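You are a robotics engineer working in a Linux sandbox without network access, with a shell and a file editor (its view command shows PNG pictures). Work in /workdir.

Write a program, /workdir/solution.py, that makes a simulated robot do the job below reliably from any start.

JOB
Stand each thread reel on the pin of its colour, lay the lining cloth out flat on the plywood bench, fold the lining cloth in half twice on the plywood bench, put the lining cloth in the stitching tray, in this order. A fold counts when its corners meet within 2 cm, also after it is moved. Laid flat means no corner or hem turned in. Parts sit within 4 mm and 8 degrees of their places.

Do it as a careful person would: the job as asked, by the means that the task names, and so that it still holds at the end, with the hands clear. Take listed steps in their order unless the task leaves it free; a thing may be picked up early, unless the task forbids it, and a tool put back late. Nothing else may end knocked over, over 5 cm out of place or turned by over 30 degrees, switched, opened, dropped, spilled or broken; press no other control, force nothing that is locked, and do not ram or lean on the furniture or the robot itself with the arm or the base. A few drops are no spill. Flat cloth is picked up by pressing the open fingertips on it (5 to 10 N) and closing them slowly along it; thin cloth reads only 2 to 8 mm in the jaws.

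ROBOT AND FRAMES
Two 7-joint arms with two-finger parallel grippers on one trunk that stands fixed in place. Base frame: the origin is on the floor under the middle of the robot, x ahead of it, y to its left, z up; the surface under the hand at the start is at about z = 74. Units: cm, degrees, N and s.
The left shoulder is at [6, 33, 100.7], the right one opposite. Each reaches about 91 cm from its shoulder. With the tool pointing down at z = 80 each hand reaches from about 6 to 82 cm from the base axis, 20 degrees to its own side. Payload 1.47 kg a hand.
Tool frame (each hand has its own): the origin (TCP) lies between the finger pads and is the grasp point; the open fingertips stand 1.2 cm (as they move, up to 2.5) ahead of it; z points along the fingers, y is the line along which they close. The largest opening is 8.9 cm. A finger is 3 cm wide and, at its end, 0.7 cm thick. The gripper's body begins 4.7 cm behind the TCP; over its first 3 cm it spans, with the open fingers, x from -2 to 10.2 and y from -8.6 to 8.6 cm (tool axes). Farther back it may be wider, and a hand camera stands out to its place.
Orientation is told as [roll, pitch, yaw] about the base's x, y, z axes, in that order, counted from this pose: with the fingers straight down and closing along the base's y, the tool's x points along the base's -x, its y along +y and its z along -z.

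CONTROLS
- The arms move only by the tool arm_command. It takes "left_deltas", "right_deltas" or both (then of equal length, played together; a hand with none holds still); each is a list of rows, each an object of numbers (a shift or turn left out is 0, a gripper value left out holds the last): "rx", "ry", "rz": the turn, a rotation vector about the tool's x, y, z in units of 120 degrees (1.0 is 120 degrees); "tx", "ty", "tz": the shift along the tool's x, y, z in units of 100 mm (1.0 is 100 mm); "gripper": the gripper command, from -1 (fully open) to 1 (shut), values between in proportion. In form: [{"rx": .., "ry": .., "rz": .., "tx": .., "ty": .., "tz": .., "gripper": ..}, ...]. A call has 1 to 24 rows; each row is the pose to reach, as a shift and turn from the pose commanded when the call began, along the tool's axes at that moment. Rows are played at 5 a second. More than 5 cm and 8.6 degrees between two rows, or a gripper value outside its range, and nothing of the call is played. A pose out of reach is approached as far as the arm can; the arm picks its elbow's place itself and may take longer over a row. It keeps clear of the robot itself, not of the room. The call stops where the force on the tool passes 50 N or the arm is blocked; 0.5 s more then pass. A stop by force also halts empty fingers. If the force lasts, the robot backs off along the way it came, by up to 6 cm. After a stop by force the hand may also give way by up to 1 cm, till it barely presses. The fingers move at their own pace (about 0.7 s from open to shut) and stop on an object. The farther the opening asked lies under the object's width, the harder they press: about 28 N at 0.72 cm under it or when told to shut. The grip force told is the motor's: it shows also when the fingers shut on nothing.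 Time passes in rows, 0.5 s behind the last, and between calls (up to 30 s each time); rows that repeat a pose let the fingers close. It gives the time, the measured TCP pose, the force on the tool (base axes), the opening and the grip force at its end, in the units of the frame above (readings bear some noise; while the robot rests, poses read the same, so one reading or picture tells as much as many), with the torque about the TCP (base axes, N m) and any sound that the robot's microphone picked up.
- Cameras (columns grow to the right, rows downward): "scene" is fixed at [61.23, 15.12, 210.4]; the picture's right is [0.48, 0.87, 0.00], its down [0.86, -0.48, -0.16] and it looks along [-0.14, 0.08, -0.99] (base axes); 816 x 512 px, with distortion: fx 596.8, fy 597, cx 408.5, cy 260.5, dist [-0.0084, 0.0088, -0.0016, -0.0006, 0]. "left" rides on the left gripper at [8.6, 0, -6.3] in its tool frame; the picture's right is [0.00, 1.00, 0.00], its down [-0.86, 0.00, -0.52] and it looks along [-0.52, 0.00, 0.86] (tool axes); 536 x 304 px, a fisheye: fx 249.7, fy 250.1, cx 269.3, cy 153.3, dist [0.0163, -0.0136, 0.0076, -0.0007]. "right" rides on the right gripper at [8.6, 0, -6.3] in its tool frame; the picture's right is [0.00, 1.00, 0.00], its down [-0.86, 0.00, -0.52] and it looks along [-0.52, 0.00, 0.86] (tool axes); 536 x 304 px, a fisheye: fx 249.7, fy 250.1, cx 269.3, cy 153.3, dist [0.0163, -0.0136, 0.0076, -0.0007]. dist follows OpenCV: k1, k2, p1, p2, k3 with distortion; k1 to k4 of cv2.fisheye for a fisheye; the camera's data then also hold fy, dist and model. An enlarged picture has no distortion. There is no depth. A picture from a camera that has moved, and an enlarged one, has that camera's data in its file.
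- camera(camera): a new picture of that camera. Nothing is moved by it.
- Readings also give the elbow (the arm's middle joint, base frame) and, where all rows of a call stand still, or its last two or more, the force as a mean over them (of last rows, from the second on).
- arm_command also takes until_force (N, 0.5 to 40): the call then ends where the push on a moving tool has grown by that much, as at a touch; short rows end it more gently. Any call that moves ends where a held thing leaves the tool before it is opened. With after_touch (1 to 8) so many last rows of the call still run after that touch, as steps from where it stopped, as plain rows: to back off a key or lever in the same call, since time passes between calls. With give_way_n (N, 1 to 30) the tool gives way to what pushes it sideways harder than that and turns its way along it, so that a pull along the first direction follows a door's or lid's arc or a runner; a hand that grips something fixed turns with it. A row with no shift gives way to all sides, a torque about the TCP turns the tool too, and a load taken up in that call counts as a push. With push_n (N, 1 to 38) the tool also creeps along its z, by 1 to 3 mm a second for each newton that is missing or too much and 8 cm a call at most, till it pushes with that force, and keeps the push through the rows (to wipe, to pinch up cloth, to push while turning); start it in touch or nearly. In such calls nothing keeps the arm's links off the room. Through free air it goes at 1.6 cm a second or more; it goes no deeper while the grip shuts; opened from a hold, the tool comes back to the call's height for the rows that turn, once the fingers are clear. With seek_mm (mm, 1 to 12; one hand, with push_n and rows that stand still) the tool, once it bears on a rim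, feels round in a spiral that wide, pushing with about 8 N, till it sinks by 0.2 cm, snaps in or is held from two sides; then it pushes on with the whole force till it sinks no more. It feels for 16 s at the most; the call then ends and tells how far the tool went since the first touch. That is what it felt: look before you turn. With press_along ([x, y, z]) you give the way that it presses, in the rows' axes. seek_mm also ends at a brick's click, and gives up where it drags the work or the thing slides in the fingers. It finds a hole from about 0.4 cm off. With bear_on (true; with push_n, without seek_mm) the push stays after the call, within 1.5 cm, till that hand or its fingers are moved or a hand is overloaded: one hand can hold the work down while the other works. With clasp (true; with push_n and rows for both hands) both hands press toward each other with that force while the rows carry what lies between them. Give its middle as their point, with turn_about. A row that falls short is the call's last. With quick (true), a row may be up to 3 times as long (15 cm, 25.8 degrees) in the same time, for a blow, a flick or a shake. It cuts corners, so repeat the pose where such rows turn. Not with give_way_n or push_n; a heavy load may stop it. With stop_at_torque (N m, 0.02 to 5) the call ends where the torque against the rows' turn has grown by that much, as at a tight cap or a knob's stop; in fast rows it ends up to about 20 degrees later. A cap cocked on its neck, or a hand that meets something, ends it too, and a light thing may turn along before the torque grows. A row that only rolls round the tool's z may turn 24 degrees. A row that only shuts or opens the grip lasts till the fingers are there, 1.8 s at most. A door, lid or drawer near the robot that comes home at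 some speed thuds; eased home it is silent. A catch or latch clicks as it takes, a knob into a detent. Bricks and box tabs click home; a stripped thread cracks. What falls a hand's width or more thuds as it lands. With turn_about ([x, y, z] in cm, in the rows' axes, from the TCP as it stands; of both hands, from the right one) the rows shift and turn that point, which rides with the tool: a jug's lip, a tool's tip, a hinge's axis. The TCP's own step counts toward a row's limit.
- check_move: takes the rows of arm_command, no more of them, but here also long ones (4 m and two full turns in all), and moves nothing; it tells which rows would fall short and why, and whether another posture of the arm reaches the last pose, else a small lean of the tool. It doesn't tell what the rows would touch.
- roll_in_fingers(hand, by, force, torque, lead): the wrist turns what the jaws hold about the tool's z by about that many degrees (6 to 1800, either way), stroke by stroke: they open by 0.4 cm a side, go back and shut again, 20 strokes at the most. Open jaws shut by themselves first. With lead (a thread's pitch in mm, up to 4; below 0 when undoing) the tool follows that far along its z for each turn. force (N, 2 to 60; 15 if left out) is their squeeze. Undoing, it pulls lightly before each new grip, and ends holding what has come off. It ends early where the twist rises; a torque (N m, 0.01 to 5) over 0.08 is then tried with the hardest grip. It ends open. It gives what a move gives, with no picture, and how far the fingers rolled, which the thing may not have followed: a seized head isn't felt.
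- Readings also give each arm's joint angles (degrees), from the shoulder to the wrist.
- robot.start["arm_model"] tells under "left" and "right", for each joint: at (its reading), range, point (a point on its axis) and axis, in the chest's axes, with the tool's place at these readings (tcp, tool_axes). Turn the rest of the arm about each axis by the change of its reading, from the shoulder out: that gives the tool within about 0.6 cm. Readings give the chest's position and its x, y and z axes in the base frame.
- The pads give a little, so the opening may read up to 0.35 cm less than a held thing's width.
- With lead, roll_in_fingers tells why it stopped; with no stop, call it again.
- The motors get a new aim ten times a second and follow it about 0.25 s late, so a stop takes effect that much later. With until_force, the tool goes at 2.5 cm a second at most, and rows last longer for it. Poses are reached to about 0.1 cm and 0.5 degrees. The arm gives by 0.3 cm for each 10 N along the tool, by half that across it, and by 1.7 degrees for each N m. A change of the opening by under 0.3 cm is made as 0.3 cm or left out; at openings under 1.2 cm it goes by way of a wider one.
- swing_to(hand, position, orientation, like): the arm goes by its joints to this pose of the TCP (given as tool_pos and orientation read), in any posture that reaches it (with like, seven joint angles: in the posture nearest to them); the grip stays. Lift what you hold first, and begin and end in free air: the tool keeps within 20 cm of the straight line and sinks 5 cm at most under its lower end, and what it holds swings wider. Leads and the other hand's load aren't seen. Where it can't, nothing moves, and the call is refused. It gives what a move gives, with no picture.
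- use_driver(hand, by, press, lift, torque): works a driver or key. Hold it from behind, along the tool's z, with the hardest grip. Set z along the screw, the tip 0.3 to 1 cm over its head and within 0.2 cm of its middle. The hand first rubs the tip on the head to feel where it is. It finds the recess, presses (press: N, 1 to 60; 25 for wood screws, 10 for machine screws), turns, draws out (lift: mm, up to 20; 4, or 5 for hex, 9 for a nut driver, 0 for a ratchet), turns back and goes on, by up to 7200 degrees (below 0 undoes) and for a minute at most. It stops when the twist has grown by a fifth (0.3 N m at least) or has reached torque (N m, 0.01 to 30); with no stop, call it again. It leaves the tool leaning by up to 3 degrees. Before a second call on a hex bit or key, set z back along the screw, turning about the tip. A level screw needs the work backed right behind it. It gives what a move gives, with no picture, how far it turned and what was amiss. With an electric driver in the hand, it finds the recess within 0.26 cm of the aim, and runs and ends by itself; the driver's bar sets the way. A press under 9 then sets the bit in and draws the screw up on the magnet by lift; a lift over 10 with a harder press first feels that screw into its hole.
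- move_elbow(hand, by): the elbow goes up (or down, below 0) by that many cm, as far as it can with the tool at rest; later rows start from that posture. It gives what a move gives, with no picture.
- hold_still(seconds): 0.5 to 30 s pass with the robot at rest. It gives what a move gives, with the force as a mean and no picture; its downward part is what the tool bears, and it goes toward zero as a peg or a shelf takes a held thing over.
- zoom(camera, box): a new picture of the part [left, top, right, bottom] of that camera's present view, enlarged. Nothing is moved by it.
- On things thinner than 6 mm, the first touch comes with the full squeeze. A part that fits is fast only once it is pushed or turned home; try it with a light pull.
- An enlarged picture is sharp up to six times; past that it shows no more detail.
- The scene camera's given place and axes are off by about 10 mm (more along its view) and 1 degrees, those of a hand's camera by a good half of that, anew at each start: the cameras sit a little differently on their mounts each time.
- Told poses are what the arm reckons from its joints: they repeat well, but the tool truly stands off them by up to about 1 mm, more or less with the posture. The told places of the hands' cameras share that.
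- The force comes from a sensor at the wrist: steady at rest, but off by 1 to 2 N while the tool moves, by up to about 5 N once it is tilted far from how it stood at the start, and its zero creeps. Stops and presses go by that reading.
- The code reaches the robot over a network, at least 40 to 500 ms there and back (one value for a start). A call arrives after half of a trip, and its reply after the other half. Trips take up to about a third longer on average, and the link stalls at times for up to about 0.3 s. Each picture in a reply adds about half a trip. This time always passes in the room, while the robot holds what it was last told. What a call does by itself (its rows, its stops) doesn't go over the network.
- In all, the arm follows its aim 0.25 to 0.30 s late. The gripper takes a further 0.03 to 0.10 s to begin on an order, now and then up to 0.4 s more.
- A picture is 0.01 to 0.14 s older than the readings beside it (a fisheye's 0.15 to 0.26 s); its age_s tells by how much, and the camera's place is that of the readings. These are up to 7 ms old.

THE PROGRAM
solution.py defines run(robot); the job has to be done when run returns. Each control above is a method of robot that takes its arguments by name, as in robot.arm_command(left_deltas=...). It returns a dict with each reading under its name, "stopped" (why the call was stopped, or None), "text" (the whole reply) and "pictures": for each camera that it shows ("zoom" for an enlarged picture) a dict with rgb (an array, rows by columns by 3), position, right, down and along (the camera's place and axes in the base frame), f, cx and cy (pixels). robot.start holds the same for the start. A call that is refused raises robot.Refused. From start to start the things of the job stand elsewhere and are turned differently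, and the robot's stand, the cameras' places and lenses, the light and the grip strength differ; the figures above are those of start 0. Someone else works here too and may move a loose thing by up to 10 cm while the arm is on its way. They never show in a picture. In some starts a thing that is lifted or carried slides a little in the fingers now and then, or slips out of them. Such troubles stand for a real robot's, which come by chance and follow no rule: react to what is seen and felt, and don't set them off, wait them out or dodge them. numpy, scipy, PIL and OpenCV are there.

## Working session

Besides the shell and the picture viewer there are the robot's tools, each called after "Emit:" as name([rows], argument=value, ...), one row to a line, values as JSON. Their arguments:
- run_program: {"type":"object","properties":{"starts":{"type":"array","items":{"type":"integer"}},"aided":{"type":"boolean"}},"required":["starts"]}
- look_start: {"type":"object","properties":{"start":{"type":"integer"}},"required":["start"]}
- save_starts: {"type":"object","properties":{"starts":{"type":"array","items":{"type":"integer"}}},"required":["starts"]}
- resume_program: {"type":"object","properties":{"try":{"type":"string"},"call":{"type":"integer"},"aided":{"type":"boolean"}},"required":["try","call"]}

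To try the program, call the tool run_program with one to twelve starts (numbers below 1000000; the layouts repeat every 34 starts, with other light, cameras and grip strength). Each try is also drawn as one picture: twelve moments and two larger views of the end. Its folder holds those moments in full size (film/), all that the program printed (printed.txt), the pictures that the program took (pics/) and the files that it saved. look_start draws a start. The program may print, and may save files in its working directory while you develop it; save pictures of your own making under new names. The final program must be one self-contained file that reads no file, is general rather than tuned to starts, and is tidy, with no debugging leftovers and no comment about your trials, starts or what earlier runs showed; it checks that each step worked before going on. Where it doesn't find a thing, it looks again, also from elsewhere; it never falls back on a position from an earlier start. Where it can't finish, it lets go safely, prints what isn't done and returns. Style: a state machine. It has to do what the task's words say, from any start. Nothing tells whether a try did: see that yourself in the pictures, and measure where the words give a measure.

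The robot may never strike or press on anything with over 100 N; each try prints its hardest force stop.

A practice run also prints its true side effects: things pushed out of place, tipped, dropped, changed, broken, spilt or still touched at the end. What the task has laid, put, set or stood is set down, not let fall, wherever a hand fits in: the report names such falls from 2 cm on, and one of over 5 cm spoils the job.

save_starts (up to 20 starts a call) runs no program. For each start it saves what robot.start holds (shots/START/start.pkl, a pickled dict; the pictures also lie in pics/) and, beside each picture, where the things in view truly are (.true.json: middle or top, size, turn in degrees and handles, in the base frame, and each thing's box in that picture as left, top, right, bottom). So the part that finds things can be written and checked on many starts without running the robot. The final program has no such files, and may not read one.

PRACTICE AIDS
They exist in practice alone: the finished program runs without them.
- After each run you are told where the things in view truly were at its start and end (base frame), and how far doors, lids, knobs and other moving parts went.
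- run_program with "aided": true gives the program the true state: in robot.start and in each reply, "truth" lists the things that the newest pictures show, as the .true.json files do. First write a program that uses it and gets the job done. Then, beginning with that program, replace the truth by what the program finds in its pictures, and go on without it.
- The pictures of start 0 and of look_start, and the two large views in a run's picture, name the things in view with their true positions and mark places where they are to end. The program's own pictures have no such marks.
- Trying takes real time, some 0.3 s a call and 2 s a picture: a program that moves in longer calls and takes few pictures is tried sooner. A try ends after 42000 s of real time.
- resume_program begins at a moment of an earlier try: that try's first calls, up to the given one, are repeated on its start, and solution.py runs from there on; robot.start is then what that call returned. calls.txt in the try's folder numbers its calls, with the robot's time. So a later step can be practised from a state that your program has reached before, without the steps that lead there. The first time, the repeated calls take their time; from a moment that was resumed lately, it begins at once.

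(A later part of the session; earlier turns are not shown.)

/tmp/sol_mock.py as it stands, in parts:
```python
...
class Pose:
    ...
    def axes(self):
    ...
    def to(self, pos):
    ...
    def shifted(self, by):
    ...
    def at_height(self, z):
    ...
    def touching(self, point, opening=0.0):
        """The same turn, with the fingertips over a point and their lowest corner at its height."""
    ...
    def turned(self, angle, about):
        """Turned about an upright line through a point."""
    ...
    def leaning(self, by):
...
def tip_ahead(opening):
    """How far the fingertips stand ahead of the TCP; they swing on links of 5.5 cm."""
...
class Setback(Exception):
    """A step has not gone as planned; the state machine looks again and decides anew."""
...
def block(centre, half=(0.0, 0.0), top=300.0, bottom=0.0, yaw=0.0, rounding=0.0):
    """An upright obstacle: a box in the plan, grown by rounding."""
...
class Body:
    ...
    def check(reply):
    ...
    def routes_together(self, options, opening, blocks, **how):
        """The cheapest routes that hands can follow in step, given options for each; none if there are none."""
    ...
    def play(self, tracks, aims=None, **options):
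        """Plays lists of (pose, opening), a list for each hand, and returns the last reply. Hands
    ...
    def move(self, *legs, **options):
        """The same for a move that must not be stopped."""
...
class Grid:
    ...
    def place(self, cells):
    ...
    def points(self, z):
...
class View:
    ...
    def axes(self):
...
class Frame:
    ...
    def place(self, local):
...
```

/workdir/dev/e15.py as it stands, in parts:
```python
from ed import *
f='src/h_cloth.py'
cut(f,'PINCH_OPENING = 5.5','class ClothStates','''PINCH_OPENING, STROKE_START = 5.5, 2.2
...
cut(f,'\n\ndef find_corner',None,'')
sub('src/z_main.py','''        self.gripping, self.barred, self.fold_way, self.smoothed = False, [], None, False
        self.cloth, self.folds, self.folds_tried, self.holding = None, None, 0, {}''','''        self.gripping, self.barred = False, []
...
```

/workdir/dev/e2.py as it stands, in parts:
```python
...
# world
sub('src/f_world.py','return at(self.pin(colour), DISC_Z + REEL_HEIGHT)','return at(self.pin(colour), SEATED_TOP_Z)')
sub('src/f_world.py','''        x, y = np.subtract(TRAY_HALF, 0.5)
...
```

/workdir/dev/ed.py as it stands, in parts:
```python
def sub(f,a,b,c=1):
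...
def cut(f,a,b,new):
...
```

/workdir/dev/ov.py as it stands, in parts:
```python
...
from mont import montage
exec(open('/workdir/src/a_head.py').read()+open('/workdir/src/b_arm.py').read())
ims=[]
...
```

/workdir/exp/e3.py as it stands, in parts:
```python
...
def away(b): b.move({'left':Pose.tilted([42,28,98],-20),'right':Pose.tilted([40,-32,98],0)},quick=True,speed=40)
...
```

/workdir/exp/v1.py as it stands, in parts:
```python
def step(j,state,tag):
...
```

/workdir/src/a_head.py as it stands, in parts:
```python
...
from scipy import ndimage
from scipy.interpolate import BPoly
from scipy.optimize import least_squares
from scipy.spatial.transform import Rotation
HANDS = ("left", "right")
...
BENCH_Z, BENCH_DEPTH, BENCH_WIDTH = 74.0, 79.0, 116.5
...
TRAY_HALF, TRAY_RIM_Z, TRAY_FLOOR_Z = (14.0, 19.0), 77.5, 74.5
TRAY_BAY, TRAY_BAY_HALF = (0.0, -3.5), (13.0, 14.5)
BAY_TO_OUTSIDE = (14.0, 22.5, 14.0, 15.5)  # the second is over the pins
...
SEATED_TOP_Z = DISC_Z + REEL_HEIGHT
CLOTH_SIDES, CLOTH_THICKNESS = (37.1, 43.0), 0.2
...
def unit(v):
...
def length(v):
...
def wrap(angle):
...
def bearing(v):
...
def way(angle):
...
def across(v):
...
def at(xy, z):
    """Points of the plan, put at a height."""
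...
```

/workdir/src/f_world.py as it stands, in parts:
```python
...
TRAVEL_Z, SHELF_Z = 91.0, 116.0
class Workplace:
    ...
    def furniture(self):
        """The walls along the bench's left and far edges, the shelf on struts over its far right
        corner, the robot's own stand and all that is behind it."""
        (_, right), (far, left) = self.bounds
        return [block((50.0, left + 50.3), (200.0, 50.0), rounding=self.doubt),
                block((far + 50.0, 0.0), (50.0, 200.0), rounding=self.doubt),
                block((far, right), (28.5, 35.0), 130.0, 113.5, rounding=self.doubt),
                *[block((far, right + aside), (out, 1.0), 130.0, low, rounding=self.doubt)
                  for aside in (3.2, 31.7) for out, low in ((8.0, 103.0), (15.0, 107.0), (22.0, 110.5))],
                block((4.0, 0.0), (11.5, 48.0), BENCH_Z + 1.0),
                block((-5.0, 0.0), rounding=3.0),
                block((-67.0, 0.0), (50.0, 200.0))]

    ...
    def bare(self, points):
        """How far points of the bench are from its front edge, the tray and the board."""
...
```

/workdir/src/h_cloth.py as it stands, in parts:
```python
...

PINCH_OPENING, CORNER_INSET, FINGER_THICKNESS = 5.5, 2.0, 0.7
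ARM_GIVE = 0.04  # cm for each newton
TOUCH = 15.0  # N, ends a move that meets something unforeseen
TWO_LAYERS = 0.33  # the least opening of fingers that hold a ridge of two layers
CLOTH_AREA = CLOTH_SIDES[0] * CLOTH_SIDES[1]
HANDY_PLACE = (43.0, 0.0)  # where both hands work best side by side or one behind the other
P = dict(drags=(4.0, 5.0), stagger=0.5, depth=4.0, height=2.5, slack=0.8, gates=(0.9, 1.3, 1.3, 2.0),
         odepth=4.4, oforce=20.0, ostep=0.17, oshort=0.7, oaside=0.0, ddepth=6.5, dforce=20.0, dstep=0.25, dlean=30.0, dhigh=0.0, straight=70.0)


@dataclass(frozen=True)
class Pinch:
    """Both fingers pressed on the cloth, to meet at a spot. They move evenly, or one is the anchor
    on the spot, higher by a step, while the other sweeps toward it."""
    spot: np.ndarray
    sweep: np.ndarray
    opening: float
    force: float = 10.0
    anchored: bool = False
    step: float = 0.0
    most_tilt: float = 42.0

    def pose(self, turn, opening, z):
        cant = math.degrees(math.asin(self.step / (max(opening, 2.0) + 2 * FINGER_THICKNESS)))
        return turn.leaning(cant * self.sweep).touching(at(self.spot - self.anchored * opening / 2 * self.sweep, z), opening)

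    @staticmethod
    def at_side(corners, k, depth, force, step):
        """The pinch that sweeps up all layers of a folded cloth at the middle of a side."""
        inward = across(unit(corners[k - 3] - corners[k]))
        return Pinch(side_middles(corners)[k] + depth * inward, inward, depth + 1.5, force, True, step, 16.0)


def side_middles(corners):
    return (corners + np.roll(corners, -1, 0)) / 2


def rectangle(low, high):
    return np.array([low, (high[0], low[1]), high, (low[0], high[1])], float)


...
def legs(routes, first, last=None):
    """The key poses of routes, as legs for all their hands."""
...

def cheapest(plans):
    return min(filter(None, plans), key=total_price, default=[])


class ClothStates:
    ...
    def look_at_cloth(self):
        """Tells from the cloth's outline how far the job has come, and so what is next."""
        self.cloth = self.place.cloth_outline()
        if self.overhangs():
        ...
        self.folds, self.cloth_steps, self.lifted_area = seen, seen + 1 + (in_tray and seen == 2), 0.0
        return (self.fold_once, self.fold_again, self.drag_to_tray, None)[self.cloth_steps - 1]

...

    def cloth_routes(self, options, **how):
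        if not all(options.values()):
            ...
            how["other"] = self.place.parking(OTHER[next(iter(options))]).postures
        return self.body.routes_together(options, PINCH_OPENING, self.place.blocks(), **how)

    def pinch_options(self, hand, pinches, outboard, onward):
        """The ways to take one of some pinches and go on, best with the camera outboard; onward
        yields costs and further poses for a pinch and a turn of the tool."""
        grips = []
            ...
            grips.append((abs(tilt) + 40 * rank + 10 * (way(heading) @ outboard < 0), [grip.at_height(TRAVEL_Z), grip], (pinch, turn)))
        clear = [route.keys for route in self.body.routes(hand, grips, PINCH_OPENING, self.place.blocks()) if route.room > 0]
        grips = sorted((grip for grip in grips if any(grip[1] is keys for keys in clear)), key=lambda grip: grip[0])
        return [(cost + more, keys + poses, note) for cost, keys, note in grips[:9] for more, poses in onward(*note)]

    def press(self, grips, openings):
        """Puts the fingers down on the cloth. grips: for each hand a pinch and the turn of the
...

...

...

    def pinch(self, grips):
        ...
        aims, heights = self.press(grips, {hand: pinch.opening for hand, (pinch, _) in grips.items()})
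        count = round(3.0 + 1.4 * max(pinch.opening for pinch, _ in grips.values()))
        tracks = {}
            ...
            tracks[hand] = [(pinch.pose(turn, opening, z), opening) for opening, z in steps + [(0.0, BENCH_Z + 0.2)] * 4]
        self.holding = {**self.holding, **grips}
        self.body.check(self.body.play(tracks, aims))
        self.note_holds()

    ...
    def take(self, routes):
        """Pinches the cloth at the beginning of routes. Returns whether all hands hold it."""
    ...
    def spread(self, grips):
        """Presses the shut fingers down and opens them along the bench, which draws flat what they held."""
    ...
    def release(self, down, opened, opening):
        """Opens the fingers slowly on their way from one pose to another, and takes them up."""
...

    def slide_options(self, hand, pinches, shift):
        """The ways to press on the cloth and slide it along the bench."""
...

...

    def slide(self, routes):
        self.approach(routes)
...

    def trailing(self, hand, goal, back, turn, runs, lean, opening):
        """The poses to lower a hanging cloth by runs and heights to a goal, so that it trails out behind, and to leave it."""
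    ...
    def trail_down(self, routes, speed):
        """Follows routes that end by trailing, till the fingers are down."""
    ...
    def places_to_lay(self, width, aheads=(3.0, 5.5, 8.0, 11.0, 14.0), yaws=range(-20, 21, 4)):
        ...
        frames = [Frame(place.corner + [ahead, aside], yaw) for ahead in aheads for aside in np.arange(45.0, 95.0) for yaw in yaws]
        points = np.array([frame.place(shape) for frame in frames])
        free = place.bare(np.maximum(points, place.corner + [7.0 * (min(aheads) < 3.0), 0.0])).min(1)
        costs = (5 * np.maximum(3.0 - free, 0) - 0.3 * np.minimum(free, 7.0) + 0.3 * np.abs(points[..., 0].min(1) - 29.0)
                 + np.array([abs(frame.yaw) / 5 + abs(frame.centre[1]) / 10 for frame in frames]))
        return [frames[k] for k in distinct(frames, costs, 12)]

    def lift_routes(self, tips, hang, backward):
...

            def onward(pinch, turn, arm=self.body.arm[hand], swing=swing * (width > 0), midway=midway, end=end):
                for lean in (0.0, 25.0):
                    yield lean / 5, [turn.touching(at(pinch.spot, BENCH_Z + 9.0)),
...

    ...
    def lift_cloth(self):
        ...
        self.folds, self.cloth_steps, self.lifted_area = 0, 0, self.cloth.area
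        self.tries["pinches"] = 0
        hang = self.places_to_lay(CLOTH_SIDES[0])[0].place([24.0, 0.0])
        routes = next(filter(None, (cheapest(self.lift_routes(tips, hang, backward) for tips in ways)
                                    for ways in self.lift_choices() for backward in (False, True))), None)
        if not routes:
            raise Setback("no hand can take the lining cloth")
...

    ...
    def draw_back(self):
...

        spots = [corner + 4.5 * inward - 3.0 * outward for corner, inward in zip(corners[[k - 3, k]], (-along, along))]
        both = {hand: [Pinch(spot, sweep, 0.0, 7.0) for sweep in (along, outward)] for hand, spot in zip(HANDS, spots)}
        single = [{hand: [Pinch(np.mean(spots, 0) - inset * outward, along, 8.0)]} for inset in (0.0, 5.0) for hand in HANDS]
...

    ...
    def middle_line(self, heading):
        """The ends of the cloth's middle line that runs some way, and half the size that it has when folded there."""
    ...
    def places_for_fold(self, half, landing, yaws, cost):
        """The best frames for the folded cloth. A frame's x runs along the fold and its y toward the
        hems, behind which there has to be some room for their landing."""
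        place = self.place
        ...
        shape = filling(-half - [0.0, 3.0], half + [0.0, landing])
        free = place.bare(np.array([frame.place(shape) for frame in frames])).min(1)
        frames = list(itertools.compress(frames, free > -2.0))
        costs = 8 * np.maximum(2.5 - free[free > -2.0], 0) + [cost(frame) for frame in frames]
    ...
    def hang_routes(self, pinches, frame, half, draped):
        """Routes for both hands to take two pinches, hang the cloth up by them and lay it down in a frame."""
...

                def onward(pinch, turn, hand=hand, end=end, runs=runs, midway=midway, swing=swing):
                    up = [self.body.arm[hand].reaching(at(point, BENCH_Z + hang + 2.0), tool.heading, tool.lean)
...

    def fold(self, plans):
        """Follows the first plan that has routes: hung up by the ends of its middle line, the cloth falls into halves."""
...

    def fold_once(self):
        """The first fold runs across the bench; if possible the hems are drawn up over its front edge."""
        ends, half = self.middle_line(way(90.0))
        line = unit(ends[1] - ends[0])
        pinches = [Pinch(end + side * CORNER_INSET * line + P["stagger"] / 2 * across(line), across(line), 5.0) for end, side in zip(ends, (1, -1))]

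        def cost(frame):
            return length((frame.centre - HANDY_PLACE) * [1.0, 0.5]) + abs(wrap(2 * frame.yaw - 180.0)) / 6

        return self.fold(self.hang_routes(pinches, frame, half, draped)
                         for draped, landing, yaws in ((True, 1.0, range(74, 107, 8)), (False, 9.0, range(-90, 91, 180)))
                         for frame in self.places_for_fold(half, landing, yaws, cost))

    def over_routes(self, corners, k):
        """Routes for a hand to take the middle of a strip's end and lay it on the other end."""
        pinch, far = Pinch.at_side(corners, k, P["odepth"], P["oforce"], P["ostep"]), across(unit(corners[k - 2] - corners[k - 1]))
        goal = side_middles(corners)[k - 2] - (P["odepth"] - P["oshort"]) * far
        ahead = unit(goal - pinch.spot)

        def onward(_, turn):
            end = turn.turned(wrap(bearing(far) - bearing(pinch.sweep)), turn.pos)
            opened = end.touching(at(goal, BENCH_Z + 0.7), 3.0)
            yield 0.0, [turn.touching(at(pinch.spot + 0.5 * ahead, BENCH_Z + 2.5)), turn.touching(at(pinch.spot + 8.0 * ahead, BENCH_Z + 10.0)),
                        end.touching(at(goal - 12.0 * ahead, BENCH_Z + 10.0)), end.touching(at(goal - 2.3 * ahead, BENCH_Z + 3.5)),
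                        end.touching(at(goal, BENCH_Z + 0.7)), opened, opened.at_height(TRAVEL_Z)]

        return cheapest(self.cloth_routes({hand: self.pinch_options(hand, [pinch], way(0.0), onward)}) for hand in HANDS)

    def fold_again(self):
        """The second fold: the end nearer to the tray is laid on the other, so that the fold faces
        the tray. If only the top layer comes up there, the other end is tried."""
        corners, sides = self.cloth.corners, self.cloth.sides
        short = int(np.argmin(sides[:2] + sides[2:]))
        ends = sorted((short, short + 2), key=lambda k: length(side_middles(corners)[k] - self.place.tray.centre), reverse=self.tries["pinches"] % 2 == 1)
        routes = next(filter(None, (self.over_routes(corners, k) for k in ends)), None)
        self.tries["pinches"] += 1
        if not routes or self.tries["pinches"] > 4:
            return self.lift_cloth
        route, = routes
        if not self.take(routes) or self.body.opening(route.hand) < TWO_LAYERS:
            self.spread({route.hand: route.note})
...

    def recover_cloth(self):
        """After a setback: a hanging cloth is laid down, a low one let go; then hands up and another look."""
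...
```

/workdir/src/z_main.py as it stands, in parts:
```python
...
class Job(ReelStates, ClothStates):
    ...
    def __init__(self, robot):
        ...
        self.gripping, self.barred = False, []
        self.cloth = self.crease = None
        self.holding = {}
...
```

View /workdir/tmp/a.png

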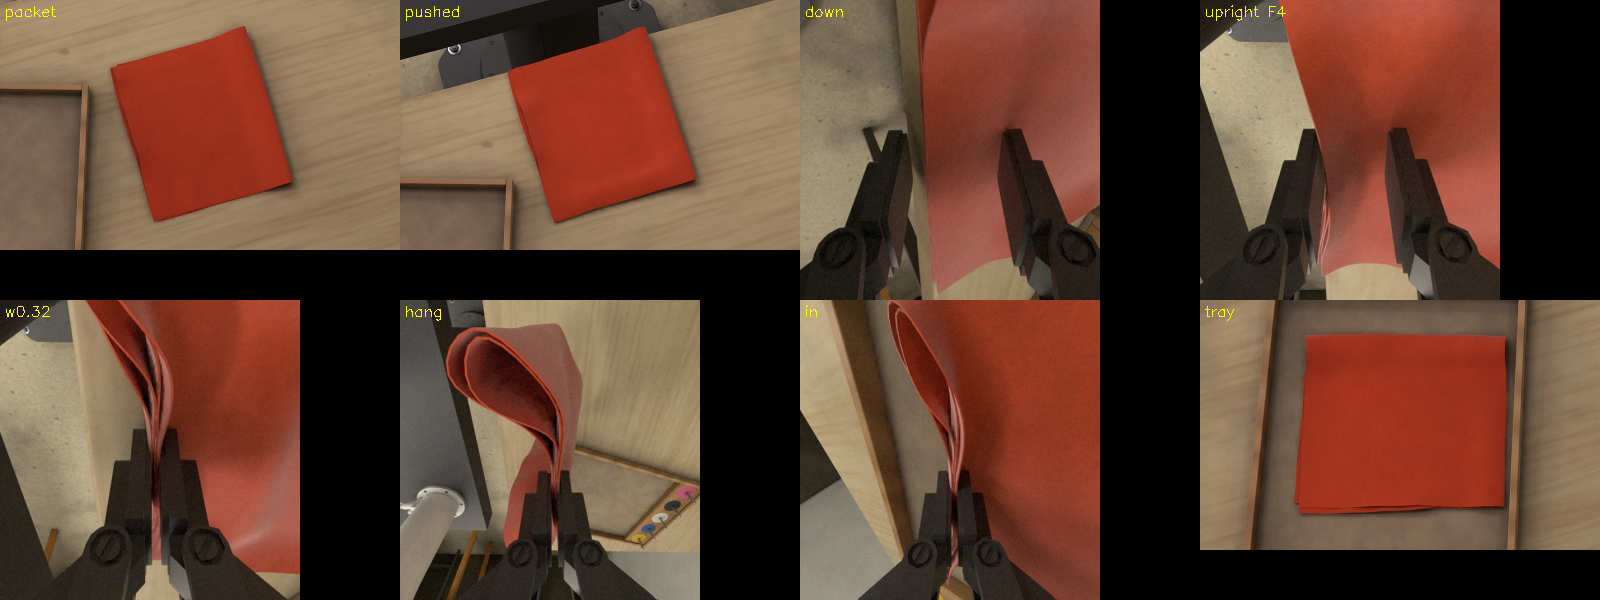

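```bash
cd /workdir && grep -E "^  #(4|5|6|7|8|9|10|1[5-9]|2[0-2]) " runs/067_start54/log.txt | cut -c1-170; cat dev/dry7.py | cut -c1-220; cat src/e_outline.py | cut -c1-190
```

```text
  #4 [515.5s real 4 cpu 1] swing  L [61.7   0.42 90.93] h-0 l[-0.  0.] w3.01 F[ 0.7 -0.7  0.4] T[ 0.12 -0.09 -0.  ] dq 77 off 0.8
  #5 [517.9s real 5 cpu 1] arm_c  L [61.78  0.22 82.55] h-0 l[ 0. -0.] w8.03 F[ 0.6 -0.6  0.5] T[ 0.09 -0.08  0.02]
  #6 [520.6s real 7 cpu 1] arm_c {'until_force': 15.0} L [61.63  0.33 77.35] h-1 l[ 0. -0.] w8.03 F[ 0.4 -0.7  0.4] T[ 0.1  -0.06  0.01]
  #7 [521.8s real 7 cpu 1] arm_c  L [61.8   0.4  75.51] h-0 l[-0.  0.] w8.03 F[ 0.5 -0.6  0.7] T[ 0.11 -0.05 -0.  ]
  #8 [522.6s real 8 cpu 1] arm_c  L [61.81  0.35 75.48] h0 l[-0. -0.] w8.03 F[-1.   0.3  3.8] T[ 0.13 -0.02 -0.01]
  #9 [526.8s real 19 cpu 1] arm_c  L [46.19  0.3  75.5 ] h0 l[-0. -0.] w8.03 F[ 2.1 -0.6  3.3] T[ 0.08 -0.01 -0.02]
  #10 [528.2s real 22 cpu 1] arm_c  L [46.12  0.33 90.82] h-1 l[-0.  0.] w8.03 F[ 0.7 -0.8 -0.1] T[ 0.12 -0.08  0.02]
  #15 [535.1s real 28 cpu 1] swing  R [27.71 -0.01 91.03] h92 l[28.  1.] w3.52 F[-0.4 -0.3  0.1] T[-0.05  0.05  0.01] dq 124 off 0.9
  #16 [536.5s real 28 cpu 1] arm_c  R [23.35 -0.02 78.13] h93 l[28.  1.] w3.84 F[ 0.2 -0.4  0. ] T[0.03 0.08 0.01]
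  #17 [537.9s real 30 cpu 1] arm_c  R [24.89 -0.04 75.52] h92 l[28.  1.] w3.84 F[-0.3 -0.5  0. ] T[-0.04  0.07  0.  ]
  #18 zoom right
  #19 [541.9s real 45 cpu 1] arm_c  R [26.31  0.06 76.76] h92 l[ 0. -0.] w2.72 F[-0.5 -0.8  4.4] T[-0.14  0.09  0.  ]
  #20 zoom right
  #21 [545.5s real 61 cpu 2] arm_c  R [27.69  0.01 76.93] h92 l[0. 0.] w0.32 F[-0.3 -0.3  0.4] T[-0.03  0.06 -0.  ]
  #22 zoom right
"""the whole cloth stage on the kinematic mock"""
from why import *
def rect(c,yaw,w,d): return G['Frame'](np.array(c),yaw).place([(0,-w/2),(d,-w/2),(d,w/2),(0,w/2)])
if __name__=='__main__':
  for n in map(int,sys.argv[1:]):
    m,j,p,C=dry_job(n,.3); C=C[:,:2]; out=[n]; t0=time.process_time(); stretchy(j); T=[0]
    if os.environ.get('WIDE'): C=rect(j.places_to_lay(43)[0].centre,j.places_to_lay(43)[0].yaw,43,37.1)
    if os.environ.get('WHY'): explain(j)
    def lap(): t=time.process_time(); d=t-max(T[0],t0); T[0]=t; return f'({d:.0f}s)'
    seen=[]; td=j.trail_down; j.trail_down=lambda r,s:(seen.append(r),td(r,s))
    tk=j.take; taken=[]; j.take=lambda r:(taken.append(r),tk(r))[1]
    hr=j.hang_routes; H=[]; j.hang_routes=lambda *a:(H.append(a),hr(*a))[1]
    def tr(): r=seen[-1]; return f'x{r[0].keys[-3].tips[0]:.0f} dir{bearing(r[0].keys[-3].tips-r[0].keys[-7].tips):.0f}'+(' BLIND' if r[0].postures is None else '')
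    try:
        f=j.places_to_lay(37.1)[0]; g=j.places_to_lay(43)[0]; out.append(f'{p.corner[0]:.0f} y{f.centre[1]:.0f} free {p.bare(f.place(G["filling"]((0,-18.5),(43,18.5)))).min():.0f},{p.bare(g.place(G["filling"]((0,-21.5),(
        if os.environ.get('LIFT','1')=='1':
            for name,ks in (('far',(0,1)),('near',(2,3)),('left',(1,2)),('right',(0,3))):
                j.lifted_area=0; j.cloth=outline(blunt(C,ks)); park(p); j.lift_cloth(); R=taken[-1]
                mid=np.mean([r.note[0].spot for r in R],0); j.lay_cloth(); out.append(f'{name}{len(R)}@{bearing(mid-C.mean(0)):.0f} '+tr()+lap())
        if os.environ.get('FOLD','1')=='1':
          for fold in (j.fold_once,j.fold_again):
            j.cloth=outline(C); park(p); H.clear()
            if fold()!=j.look_at_cloth: raise G['Setback']('NOFOLD')
            _,fr,half,draped=H[-1]; C=fr.place(G['rectangle'](-half,half))
            out.append(f'f{j.folds}{"D" if draped else ""} n{len(H)} {fr.centre.round()}/{fr.yaw:.0f} free{p.bare(fr.place(G["filling"](-half,half))).min():.0f} l{[round(length(r.keys[1].lean)) for r in taken[-1]]}'+lap(
          j.cloth=outline(C); park(p)
          if j.drag_to_tray()!=j.look_at_cloth: raise G['Setback']('NODRAG')
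          r=taken[-1][0]; out.append(f'D {r.hand[0]} l{length(r.keys[1].lean):.0f} top{max(k.tips[2] for k in r.keys[2:-1]):.0f} sw{r.keys[-1].heading-r.keys[1].heading:.0f}'+lap())
    except G['Setback'] as e: out.append(repr(e))
    print(*out,sep=' | ',flush=True)


# ---------------------------------------------------------------- seeing the cloth

def cloth_share(seen):
    """From 0 beside the red cloth to 1 on it; a half on its edge."""
    return np.nan_to_num(np.clip(seen[..., 1] / 0.84, 0, 1) * (seen[..., 2] < 0.17 + 0.25 * seen[..., 1]))


def largest_patch(mask):
    labels, count = ndimage.label(ndimage.binary_opening(mask, iterations=2))
    if not count:
        return labels > 0
    patch = labels == 1 + np.bincount(labels.ravel())[1:].argmax()
    return ndimage.binary_fill_holes(ndimage.binary_dilation(patch, iterations=3, mask=mask))


def fit_line(points):
    """A point of the line through points, its way from first to last, and how far they stray from it."""
    middle = points.mean(0)
    _, spread, axes = np.linalg.svd(points - middle, full_matrices=False)
    return middle, axes[0] * np.sign(axes[0] @ (points[-1] - points[0]) + 1e-9), spread[1] / math.sqrt(len(points))


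def crossing(a, a_way, b, b_way):
    return a + a_way * ((b - a) @ across(b_way)) / (a_way @ across(b_way) + 1e-9)


@dataclass
class Tip:
    """A point of the cloth's outline that juts out. ways: along the outline, ahead and back.
    corner: where these would meet. quality: from 0 to 1, how much it looks like a free corner of the cloth."""
    index: int
    point: np.ndarray
    ways: tuple
    corner: np.ndarray
    quality: float


class Outline:
    """The cloth as a view shows it in the plan. rim: points around it, anticlockwise, STEP apart."""

    STEP = 0.25

    def __init__(self, view, low, high, z=BENCH_Z + CLOTH_THICKNESS):
        self.grid = Grid(low, high, 0.125)
        seen = cv2.GaussianBlur(np.nan_to_num(view.tones_at(self.grid.points(z))), (0, 0), 0.8)
        self.mask = largest_patch(cloth_share(seen) > 0.5)
        self.area = self.mask.sum() * self.grid.cell ** 2
        if self.area < 60.0:
            raise Setback("the lining cloth is not to be seen")
        contours, _ = cv2.findContours(self.mask.astype(np.uint8), cv2.RETR_EXTERNAL, cv2.CHAIN_APPROX_NONE)
        rim = ndimage.gaussian_filter1d(self.grid.place(max(contours, key=len)[:, 0, ::-1]), 1.0, axis=0, mode="wrap")
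        run = np.concatenate([[0.0], np.cumsum(length(np.diff(rim, axis=0)))])
        self.rim = np.column_stack([np.interp(np.arange(0.0, run[-1], self.STEP), run, line) for line in rim.T])
        self.depth = ndimage.distance_transform_edt(self.mask) * self.grid.cell
        lightness = seen[..., 0]
        self.creases = np.abs(cv2.GaussianBlur(lightness, (0, 0), 1.0) - cv2.GaussianBlur(lightness, (0, 0), 3.0))

    def stretch(self, index, start, end):
        """The rim's points between two distances along it from a point."""
        steps = np.linspace(start, end, round(abs(end - start) / self.STEP) + 1) / self.STEP
        return self.rim[(index + np.round(steps).astype(int)) % len(self.rim)]

    @cached_property
    def tips(self):
        ahead, back = unit(np.roll(self.rim, -8, 0) - self.rim), unit(self.rim - np.roll(self.rim, 8, 0))
        turn = np.degrees(np.arctan2((across(back.T).T * ahead).sum(1), (back * ahead).sum(1)))
        return [self.tip(k) for k in np.flatnonzero((turn > 30) & (turn == ndimage.maximum_filter1d(turn, 21, mode="wrap")))]

    def tip(self, index):
        (a, ahead, a_stray), (b, back, b_stray) = (fit_line(self.stretch(index, 0.75 * s, 5.0 * s)) for s in (1, -1))
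        point = self.rim[index]
        angle = (bearing(back) - bearing(ahead)) % 360
        corner = crossing(a, ahead, b, back)
        blunt = length(corner - point)
        inside = point + Grid((0.0, 0.0), (6.0, 6.0), 0.25).points(0.0)[..., :2] @ np.array([ahead, back])
        inside = inside[self.grid.read(self.depth, inside) > 0.9]
        creased = np.mean(self.grid.read(self.creases, inside) > 0.02) if len(inside) else 1.0
        quality = (np.interp(angle, (15, 50, 78, 100, 125, 160), (0.5, 0.8, 1.0, 1.0, 0.3, 0.1))
                   * np.interp(blunt, (0.4, 1.2), (1.0, 0.5))
                   * np.interp(a_stray + b_stray, (0.08, 0.3), (1.0, 0.6))
                   * np.interp(creased, (0.02, 0.3), (1.0, 0.6)))
        return Tip(index, point, (ahead, back), corner if blunt < 1.5 else point, float(quality))

    def worth(self, a, b):
        """How likely it is that the cloth falls open when it hangs from two tips: most of all if
        a whole edge runs from the one to the other."""
        apart = length(a.point - b.point)
        run = self.STEP * min((a.index - b.index) % len(self.rim), (b.index - a.index) % len(self.rim))
        whole = max(np.interp(run - side, (-9.0, -1.0, 1.0, 5.0), (0.0, 1.0, 1.0, 0.0)) * weight
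                    for side, weight in zip(CLOTH_SIDES, (1.0, 0.85)))
        straight = np.interp(apart / run, (0.82, 0.95, 0.99), (0.0, 0.8, 1.0))
        return (a.quality + b.quality + min(a.quality, b.quality)) * (0.4 + whole * straight) * min(apart / 32.0, 1.0)

    @cached_property
    def corners(self):
        """Those of the four-sided figure that fits the rim, anticlockwise."""
        corners = cv2.boxPoints(cv2.minAreaRect(self.rim.astype(np.float32))).astype(float)
        for tolerance in (3.0, 1.0):
            sides = []
            for a, b in zip(corners, np.roll(corners, -1, 0)):
                along, off = Frame(a, bearing(b - a)).local(self.rim).T
                near = (np.abs(off) < tolerance) & (along > tolerance) & (along < length(b - a) - tolerance)
                sides.append(fit_line(self.rim[near])[:2] if near.sum() > 20 else (a, unit(b - a)))
            corners = np.array([crossing(*sides[k - 1], *sides[k]) for k in range(4)])
        return corners

    @property
    def sides(self):
        return length(np.roll(self.corners, -1, 0) - self.corners)

    @property
    def unevenness(self):
        """How far the rim and its four-sided figure are apart at the most."""
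        figure = self.corners.astype(np.float32)
        return max(max(abs(cv2.pointPolygonTest(figure, tuple(point), True)) for point in self.rim[::2]),
                   length(self.rim[:, None] - self.corners).min(0).max())
```

```bash
cd /workdir && python - <<'EOF'
import sys; sys.path.insert(0,'dev')
from ed import *
f='src/h_cloth.py'
cut(f,'PINCH_OPENING, CORNER_INSET','def side_middles','''PINCH_OPENING, CORNER_INSET, FINGER_THICKNESS = 5.5, 2.0, 0.7
SCOOP_DEPTH, SCOOP_CANT, OVERHANG = 3.6, 20.0, 1.6
ARM_GIVE = 0.04  # cm for each newton
TOUCH = 15.0  # N, ends a move that meets something unforeseen
TWO_LAYERS = 0.33  # the least opening of fingers that hold a ridge of two layers
CLOTH_AREA = CLOTH_SIDES[0] * CLOTH_SIDES[1]
HANDY_PLACE = (40.0, 0.0)  # where both hands work best side by side
P = dict(drags=(4.0, 5.0), stagger=0.5, depth=4.0, height=2.5, slack=0.8, gates=(0.9, 1.3, 1.3, 2.0),
         odepth=4.4, oforce=20.0, ostep=0.17, oshort=0.0, leans=(15.0, 0.0, -20.0), flips=(0.0, 180.0, -180.0))


@dataclass(frozen=True)
class Pinch:
    """Both fingers pressed on the cloth, to meet at a spot. They move evenly, or one is the anchor
    on the spot, higher by a step, while the other sweeps toward it."""
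    spot: np.ndarray
    sweep: np.ndarray
    opening: float
    force: float = 10.0
    anchored: bool = False
    step: float = 0.0
    most_tilt: float = 42.0

    def pose(self, turn, opening, z):
        cant = math.degrees(math.asin(self.step / (max(opening, 2.0) + 2 * FINGER_THICKNESS)))
        return turn.leaning(cant * self.sweep).touching(at(self.spot - self.anchored * opening / 2 * self.sweep, z), opening)

    def closing(self, turn, z):
        """The poses and openings by which the fingers shut at a height and ease off."""
        openings = (self.opening, *np.linspace(self.opening, 0.5, round(3.0 + 1.4 * self.opening)))
        steps = [(opening, z) for opening in openings] + [(0.0, BENCH_Z + 0.2)] * 4
        return [(self.pose(turn, *step), step[0]) for step in steps]


class Scoop(Pinch):
    """The pinch for a side that overhangs the bench. The anchor holds it down; the other finger
    begins below it and turns it up, so that the pads take all its layers by their faces."""

    def pose(self, turn, opening, z, cant=SCOOP_CANT):
        pose = turn.leaning(cant * self.sweep)
        x, y, ahead = pose.axes.T
        anchor = at(self.spot, BENCH_Z + 1.5 * abs(x[2])) + (z - BENCH_Z) * ahead / ahead[2]
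        return pose.to(anchor - opening / 2 * y * np.sign(y[:2] @ self.sweep) - tip_ahead(opening) * ahead)

    def closing(self, turn, z):
        touch = self.opening - 1.1
        marks = [(self.opening, z, SCOOP_CANT), (touch, z, SCOOP_CANT), (touch, z, 0.0), (0.8, z, 0.0)]
        steps = [step for a, b in zip(marks, marks[1:]) for step in np.linspace(a, b, 6)]
        steps += [(opening, BENCH_Z + 0.5, 0.0) for opening in (0.4, 0.0, 0.0, 0.0)]
        return [(self.pose(turn, *step), step[0]) for step in steps]


def side_of(corners, k):
    """The middle of a side of a figure, and the way inward from it."""
    return side_middles(corners)[k], across(unit(corners[k - 3] - corners[k]))


''')
sub(f,'def cloth_routes(self, options, **how):','def cloth_routes(self, options, opening=PINCH_OPENING, **how):')
sub(f,'routes_together(options, PINCH_OPENING,','routes_together(options, opening,')
sub(f,'self.body.routes(hand, grips, PINCH_OPENING,','self.body.routes(hand, grips, pinches[0].opening,')
cut(f,'        count = round(3.0 + 1.4 * max(','        self.holding = {**self.holding, **grips}','')
sub(f,'''        self.holding = {**self.holding, **grips}
        self.body.check(self.body.play(tracks, aims))''','''        self.holding = {**self.holding, **grips}
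        self.body.check(self.body.play({hand: pinch.closing(turn, heights[hand]) for hand, (pinch, turn) in grips.items()}, aims))''')
sub(f,'''    def press(self, grips, openings):''','''    def either_hand(self, pinch, onward):
        """The best route for one hand to take a pinch and go on."""
        return cheapest(self.cloth_routes({hand: self.pinch_options(hand, [pinch], way(0.0), onward)}, pinch.opening) for hand in HANDS)

    def press(self, grips, openings):''')
cut(f,'    def slide_options(self','    def slide(self','')
sub(f,'def cheapest(plans):','''def sliding(shift):
    """The way on from a pinch for open fingers that slide along the bench."""
    def onward(hand, pinch, turn):
        end = pinch.pose(turn, pinch.opening, BENCH_Z).shifted(shift)
        yield 0.0, [end, end.at_height(TRAVEL_Z)]

    return onward


def cheapest(plans):''')
sub(f,'for more, poses in onward(*note)]','for more, poses in onward(hand, *note)]')
sub(f,'yields costs and further poses for a pinch and a turn of the tool','yields costs and further poses for the hand, a pinch and a turn of the tool')
sub(f,'''            def onward(pinch, turn, arm=self.body.arm[hand], swing=swing * (width > 0), midway=midway, end=end):
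''','''            def onward(hand, pinch, turn, swing=swing * (width > 0), midway=midway, end=end):
                arm = self.body.arm[hand]
''')
sub(f,'def onward(pinch, turn, hand=hand, end=end,','def onward(hand, pinch, turn, end=end,')
cut(f,'        both = {hand: [Pinch(spot, sweep, 0.0, 7.0)','        if not routes:','''        options = {hand: self.pinch_options(hand, [Pinch(spot, sweep, 0.0, 7.0) for sweep in (along, outward)], outward, sliding(slide))
                   for hand, spot in zip(HANDS, spots)}
        routes = self.cloth_routes(options) or cheapest(
            self.either_hand(Pinch(np.mean(spots, 0) - inset * outward, along, 8.0), sliding(slide)) for inset in (0.0, 5.0))
''')
sub(f,'''        free = place.bare(np.array([frame.place(shape) for frame in frames])).min(1)
''','''        points = np.array([frame.place(shape) for frame in frames])
        lane = [np.minimum(points[:, ::4], place.corner + [ahead, BENCH_WIDTH]) for ahead in (4.0, 10.0, 16.0)]
        free = place.bare(np.hstack([points, *lane])).min(1)
''')
sub(f,'hems, behind which there has to be some room for their landing."""','hems, behind which there has to be room for their landing; the way to the front edge has to be free."""')
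cut(f,'    def fold(self, plans):','    def recover_cloth(self):','''    def fold_once(self):
        """Hung up by the ends of its middle line, the cloth falls into halves. This fold runs across
        the bench; if possible the hems are drawn up over its front edge."""
        ends, half = self.middle_line(way(90.0))
        line = unit(ends[1] - ends[0])
        pinches = [Pinch(end + side * CORNER_INSET * line + P["stagger"] / 2 * across(line), across(line), 5.0) for end, side in zip(ends, (1, -1))]

        def cost(frame):
            return length((frame.centre - HANDY_PLACE) * [1.0, 0.5]) + abs(wrap(2 * frame.yaw - 180.0)) / 4

        routes = next(filter(None, (self.hang_routes(pinches, frame, half, draped)
                                    for draped, landing, yaws in ((True, 1.0, range(74, 107, 8)), (False, 9.0, (-90, 90)))
                                    for frame in self.places_for_fold(half, landing, yaws, cost))), None)
        self.tries["pinches"] += 1
        if not routes or self.tries["pinches"] > 3:
            return self.lift_cloth
        if not self.take(routes) or max(map(self.body.opening, HANDS)) > 0.8:
            self.spread({route.hand: route.note for route in routes})
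            return self.look_at_cloth
        self.folds, self.tries["pinches"] = 1, 0
        self.trail_down(routes, 10.0)
        self.release(*legs(routes, -3, -1), 3.5)
        return self.look_at_cloth

    def over_routes(self, corners, k):
        """Routes for a hand to sweep up both layers at the middle of a strip's end and lay them on its other end."""
        (end, inward), (other_end, back) = side_of(corners, k), side_of(corners, k - 2)
        pinch = Pinch(end + P["odepth"] * inward, inward, P["odepth"] + 1.5, P["oforce"], True, P["ostep"], 16.0)
        goal = other_end + (P["odepth"] - P["oshort"]) * back
        ahead = unit(goal - pinch.spot)

        def onward(hand, pinch, turn):
            last = turn.turned(wrap(bearing(-back) - bearing(inward)), turn.pos)
            opened = last.touching(at(goal, BENCH_Z + 0.7), 3.0)
            yield 0.0, [*[turn.touching(at(pinch.spot + run * ahead, BENCH_Z + z)) for run, z in ((0.5, 2.5), (8.0, 10.0))],
                        *[last.touching(at(goal - run * ahead, BENCH_Z + z)) for run, z in ((12.0, 10.0), (2.3, 3.5), (0.0, 0.7))],
                        opened, opened.at_height(TRAVEL_Z)]

        return self.either_hand(pinch, onward)

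    def fold_again(self):
        """One end of the strip is laid on the other. If only the top layer comes up, the other end is tried."""
        corners, sides = self.cloth.corners, self.cloth.sides
        short = int(np.argmin(sides[:2] + sides[2:]))
        ends = sorted((short, short + 2), key=lambda k: side_middles(corners)[k, 1], reverse=self.tries["pinches"] % 2 == 1)
        routes = next(filter(None, (self.over_routes(corners, k) for k in ends)), None)
        self.tries["pinches"] += 1
        if not routes or self.tries["pinches"] > 4:
            return self.lift_cloth
        route, = routes
        if not self.take(routes) or self.body.opening(route.hand) < TWO_LAYERS:
            self.spread({route.hand: route.note})
            return self.look_at_cloth
        self.folds, self.tries["pinches"] = 2, 0
        up, *over, down, opened, _ = legs(routes, 2)
        self.body.move({**up, "speed": 6.0}, *over, speed=12.0)
        self.body.move(down, until_force=TOUCH)
        self.release(down, opened, 3.0)
        return self.look_at_cloth

    # Putting it away.

    def near_side(self):
        """The middle of the cloth's side that faces the robot, the way inward from it and the cloth's size that way."""
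        middles = side_middles(self.cloth.corners)
        k = int(np.argmin(middles[:, 0]))
        return *side_of(self.cloth.corners, k), length(middles[k - 2] - middles[k])

    def push_to_edge(self):
        """Pushes the folded cloth from behind till a little of it overhangs the bench's front edge."""
        middle, inward, span = self.near_side()
        overhang = self.place.corner[0] - middle[0]
        if overhang > OVERHANG - 0.8:
            return self.put_in_tray
        pusher = Pinch(middle + (span + 2.7) * inward, across(inward), 8.0, 4.0, most_tilt=16.0)
        routes = self.either_hand(pusher, sliding(-(2.2 + (OVERHANG - overhang) / inward[0]) * inward))
        self.tries["pushes"] += 1
        if not routes or self.tries["pushes"] > 4:
            return self.lift_cloth
        self.slide(routes)
        return self.look_at_cloth

    def tray_routes(self, scoop, span, quarter):
        """Routes for a hand to lift the folded cloth, carry it hanging to a side of the tray and draw it in over the rim."""
        tray, hang = self.place.tray, span - SCOOP_DEPTH + 1.5
        back, half = way(tray.yaw + 90 * quarter), TRAY_BAY_HALF[quarter % 2]
        beyond = half - SCOOP_DEPTH - min(3.0, half - span / 2)
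        goal, outside = tray.place(TRAY_BAY) - beyond * back, beyond + BAY_TO_OUTSIDE[quarter]
        rim = (SEATED_TOP_Z if quarter == 1 else TRAY_RIM_Z) - BENCH_Z
        carried = hang + (1.0 if (scoop.spot - goal) @ back > outside + 3.0 else SEATED_TOP_Z - BENCH_Z)
        runs = [(outside + 3.5, carried), (outside + 3.5, hang + 0.5), (outside - 3.5, rim + 9.5), (beyond + half - 6.5, rim + 7.5), (2.5, 4.5), (0.0, 1.5)]

        def onward(hand, scoop, turn):
            shut = scoop.pose(turn, 0.0, BENCH_Z + 0.5, 0.0)
            up = [shut, *[shut.shifted(at(run * scoop.sweep, z)) for run, z in ((1.0, 5.0), (6.0, hang), (8.0, carried))]]
            least = wrap(2 * (bearing(back) - bearing(scoop.sweep))) / 2
            for swing, lean in itertools.product(least + np.array(P["flips"]), P["leans"]):
                yield abs(swing) / 20 + abs(lean - 15.0) / 4, up + self.trailing(hand, goal, back, turn.turned(swing, turn.pos), runs, lean, 5.0)

        return self.either_hand(scoop, onward)

    def put_in_tray(self):
        """Takes the folded cloth by its overhanging side and lays it in the tray, from the side that is easiest to come by."""
        (middle, inward, span), tray = self.near_side(), self.place.tray
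        opening = (SCOOP_DEPTH + 0.8) * math.cos(math.radians(SCOOP_CANT))
        scoop = Scoop(middle + SCOOP_DEPTH * inward, inward, opening, 6.0, most_tilt=16.0)
        quarters = sorted(range(4), key=lambda quarter: (quarter == 1) - way(tray.yaw + 90 * quarter) @ unit(middle - tray.centre))
        routes = next(filter(None, (self.tray_routes(scoop, span, quarter) for quarter in quarters)), None)
        if not routes:
            return self.lift_cloth
        if not self.take(routes):
            raise Setback("the lining cloth is not in the fingers")
        self.trail_down(routes, 9.0)
        self.release(*legs(routes, -3, -1), 5.0)
        return self.look_at_cloth

''')
sub(f,'self.fold_again, self.drag_to_tray, None)','self.fold_again, self.push_to_edge, None)')
sub(f,'        self.tries["pinches"] = 0\n','        self.tries["pinches"] = self.tries["pushes"] = 0\n')
sub('src/z_main.py','self.cloth = self.crease = None','self.cloth = None')
sub('src/a_head.py','from scipy.interpolate import BPoly\n','')
sub('src/f_world.py','block((4.0, 0.0), (11.5, 48.0), BENCH_Z + 1.0)','block((4.0, 0.0), (11.5, 48.0), BENCH_Z + 0.1)')
EOF
grep -n "BPoly" src/*.py; cat dev/why.py dev/par.sh | cut -c1-200; sed -n 16,18p dev/dry7.py | cut -c200-400
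```

```text
from dry3 import *
def explain(j):
    """makes cloth_routes tell why it fails"""
    body=j.body; cr=j.cloth_routes
    def routes(options,**how):
        R=cr(options,**how); s=[]
        if not all(options.values()): print('    no grip',[h for h,o in options.items() if not o]); return R
        counts=G['leg_counts'](itertools.chain(*options.values())); ends=np.cumsum([0,*counts]); ok={}
        for h,o in options.items():
            arm=body.arm[h]; first,reached=arm.solve([x[1][0] for x in o]*3,np.repeat(G['SWIVELS'],len(o))); oo=list(itertools.compress(o*3,reached))
            if how.get('onward'): oo=o; first=np.tile(body.joints(h),(len(o),1)); reached=np.ones(len(o),bool)
            post,_=arm.follow(first[reached],[G['between'](x[1],counts) for x in oo])
            pos=np.array([[p.pos for p in [x[1][0]]+G['between'](x[1],counts)] for x in oo])
            tcp=arm.tool(*arm.links(post.reshape(-1,7)))[0].reshape(pos.shape)
            good=(length(tcp-pos)<.3); rng=arm.in_range(post); room=body.room(h,post,5.5,j.place.blocks())
            def far(m): return np.where(m.all(1),ends[-1]+1,np.argmin(m,1))
            f=np.minimum(np.minimum(far(good),far(rng)),far(room>0)); b=f.argmax(); ok[h]=post[f>ends[-1]]
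            if f[b]>ends[-1]: s.append(f'{h} ok {len(ok[h])}')
            else: i=f[b]; s.append(f'{h} fails leg {np.searchsorted(ends,i)} at {pos[b,i].round()} reach {good[b,i]:d} range {rng[b,i]:d} {post[b,i].round()} room {room[b,i]:.1f}')
        if not R and all(len(v) for v in ok.values()) and len(ok)==2:
            A=[G['apart'](body.arm['left'].balls(a,5.5),body.arm['right'].balls(b,5.5)) for a in ok['left'][:25] for b in ok['right'][:25]]
            a=max(A,key=min); s.append(f'apart {a.min():.1f} leg {np.searchsorted(ends,a.argmin())}')
        print('   ',*s,'FOUND' if R else '',sep=' | '); return R
    j.cloth_routes=routes
#!/bin/bash
# run a script over layouts 0..33 on two cores
cd /workdir/dev; export OMP_NUM_THREADS=1 OPENBLAS_NUM_THREADS=1
timeout 400 python $1 $(seq 0 16) > ../tmp/m1 2>&1 &
timeout 400 python $1 $(seq 17 33) > ../tmp/m2 2>&1; wait; cat ../tmp/m1 ../tmp/m2
```

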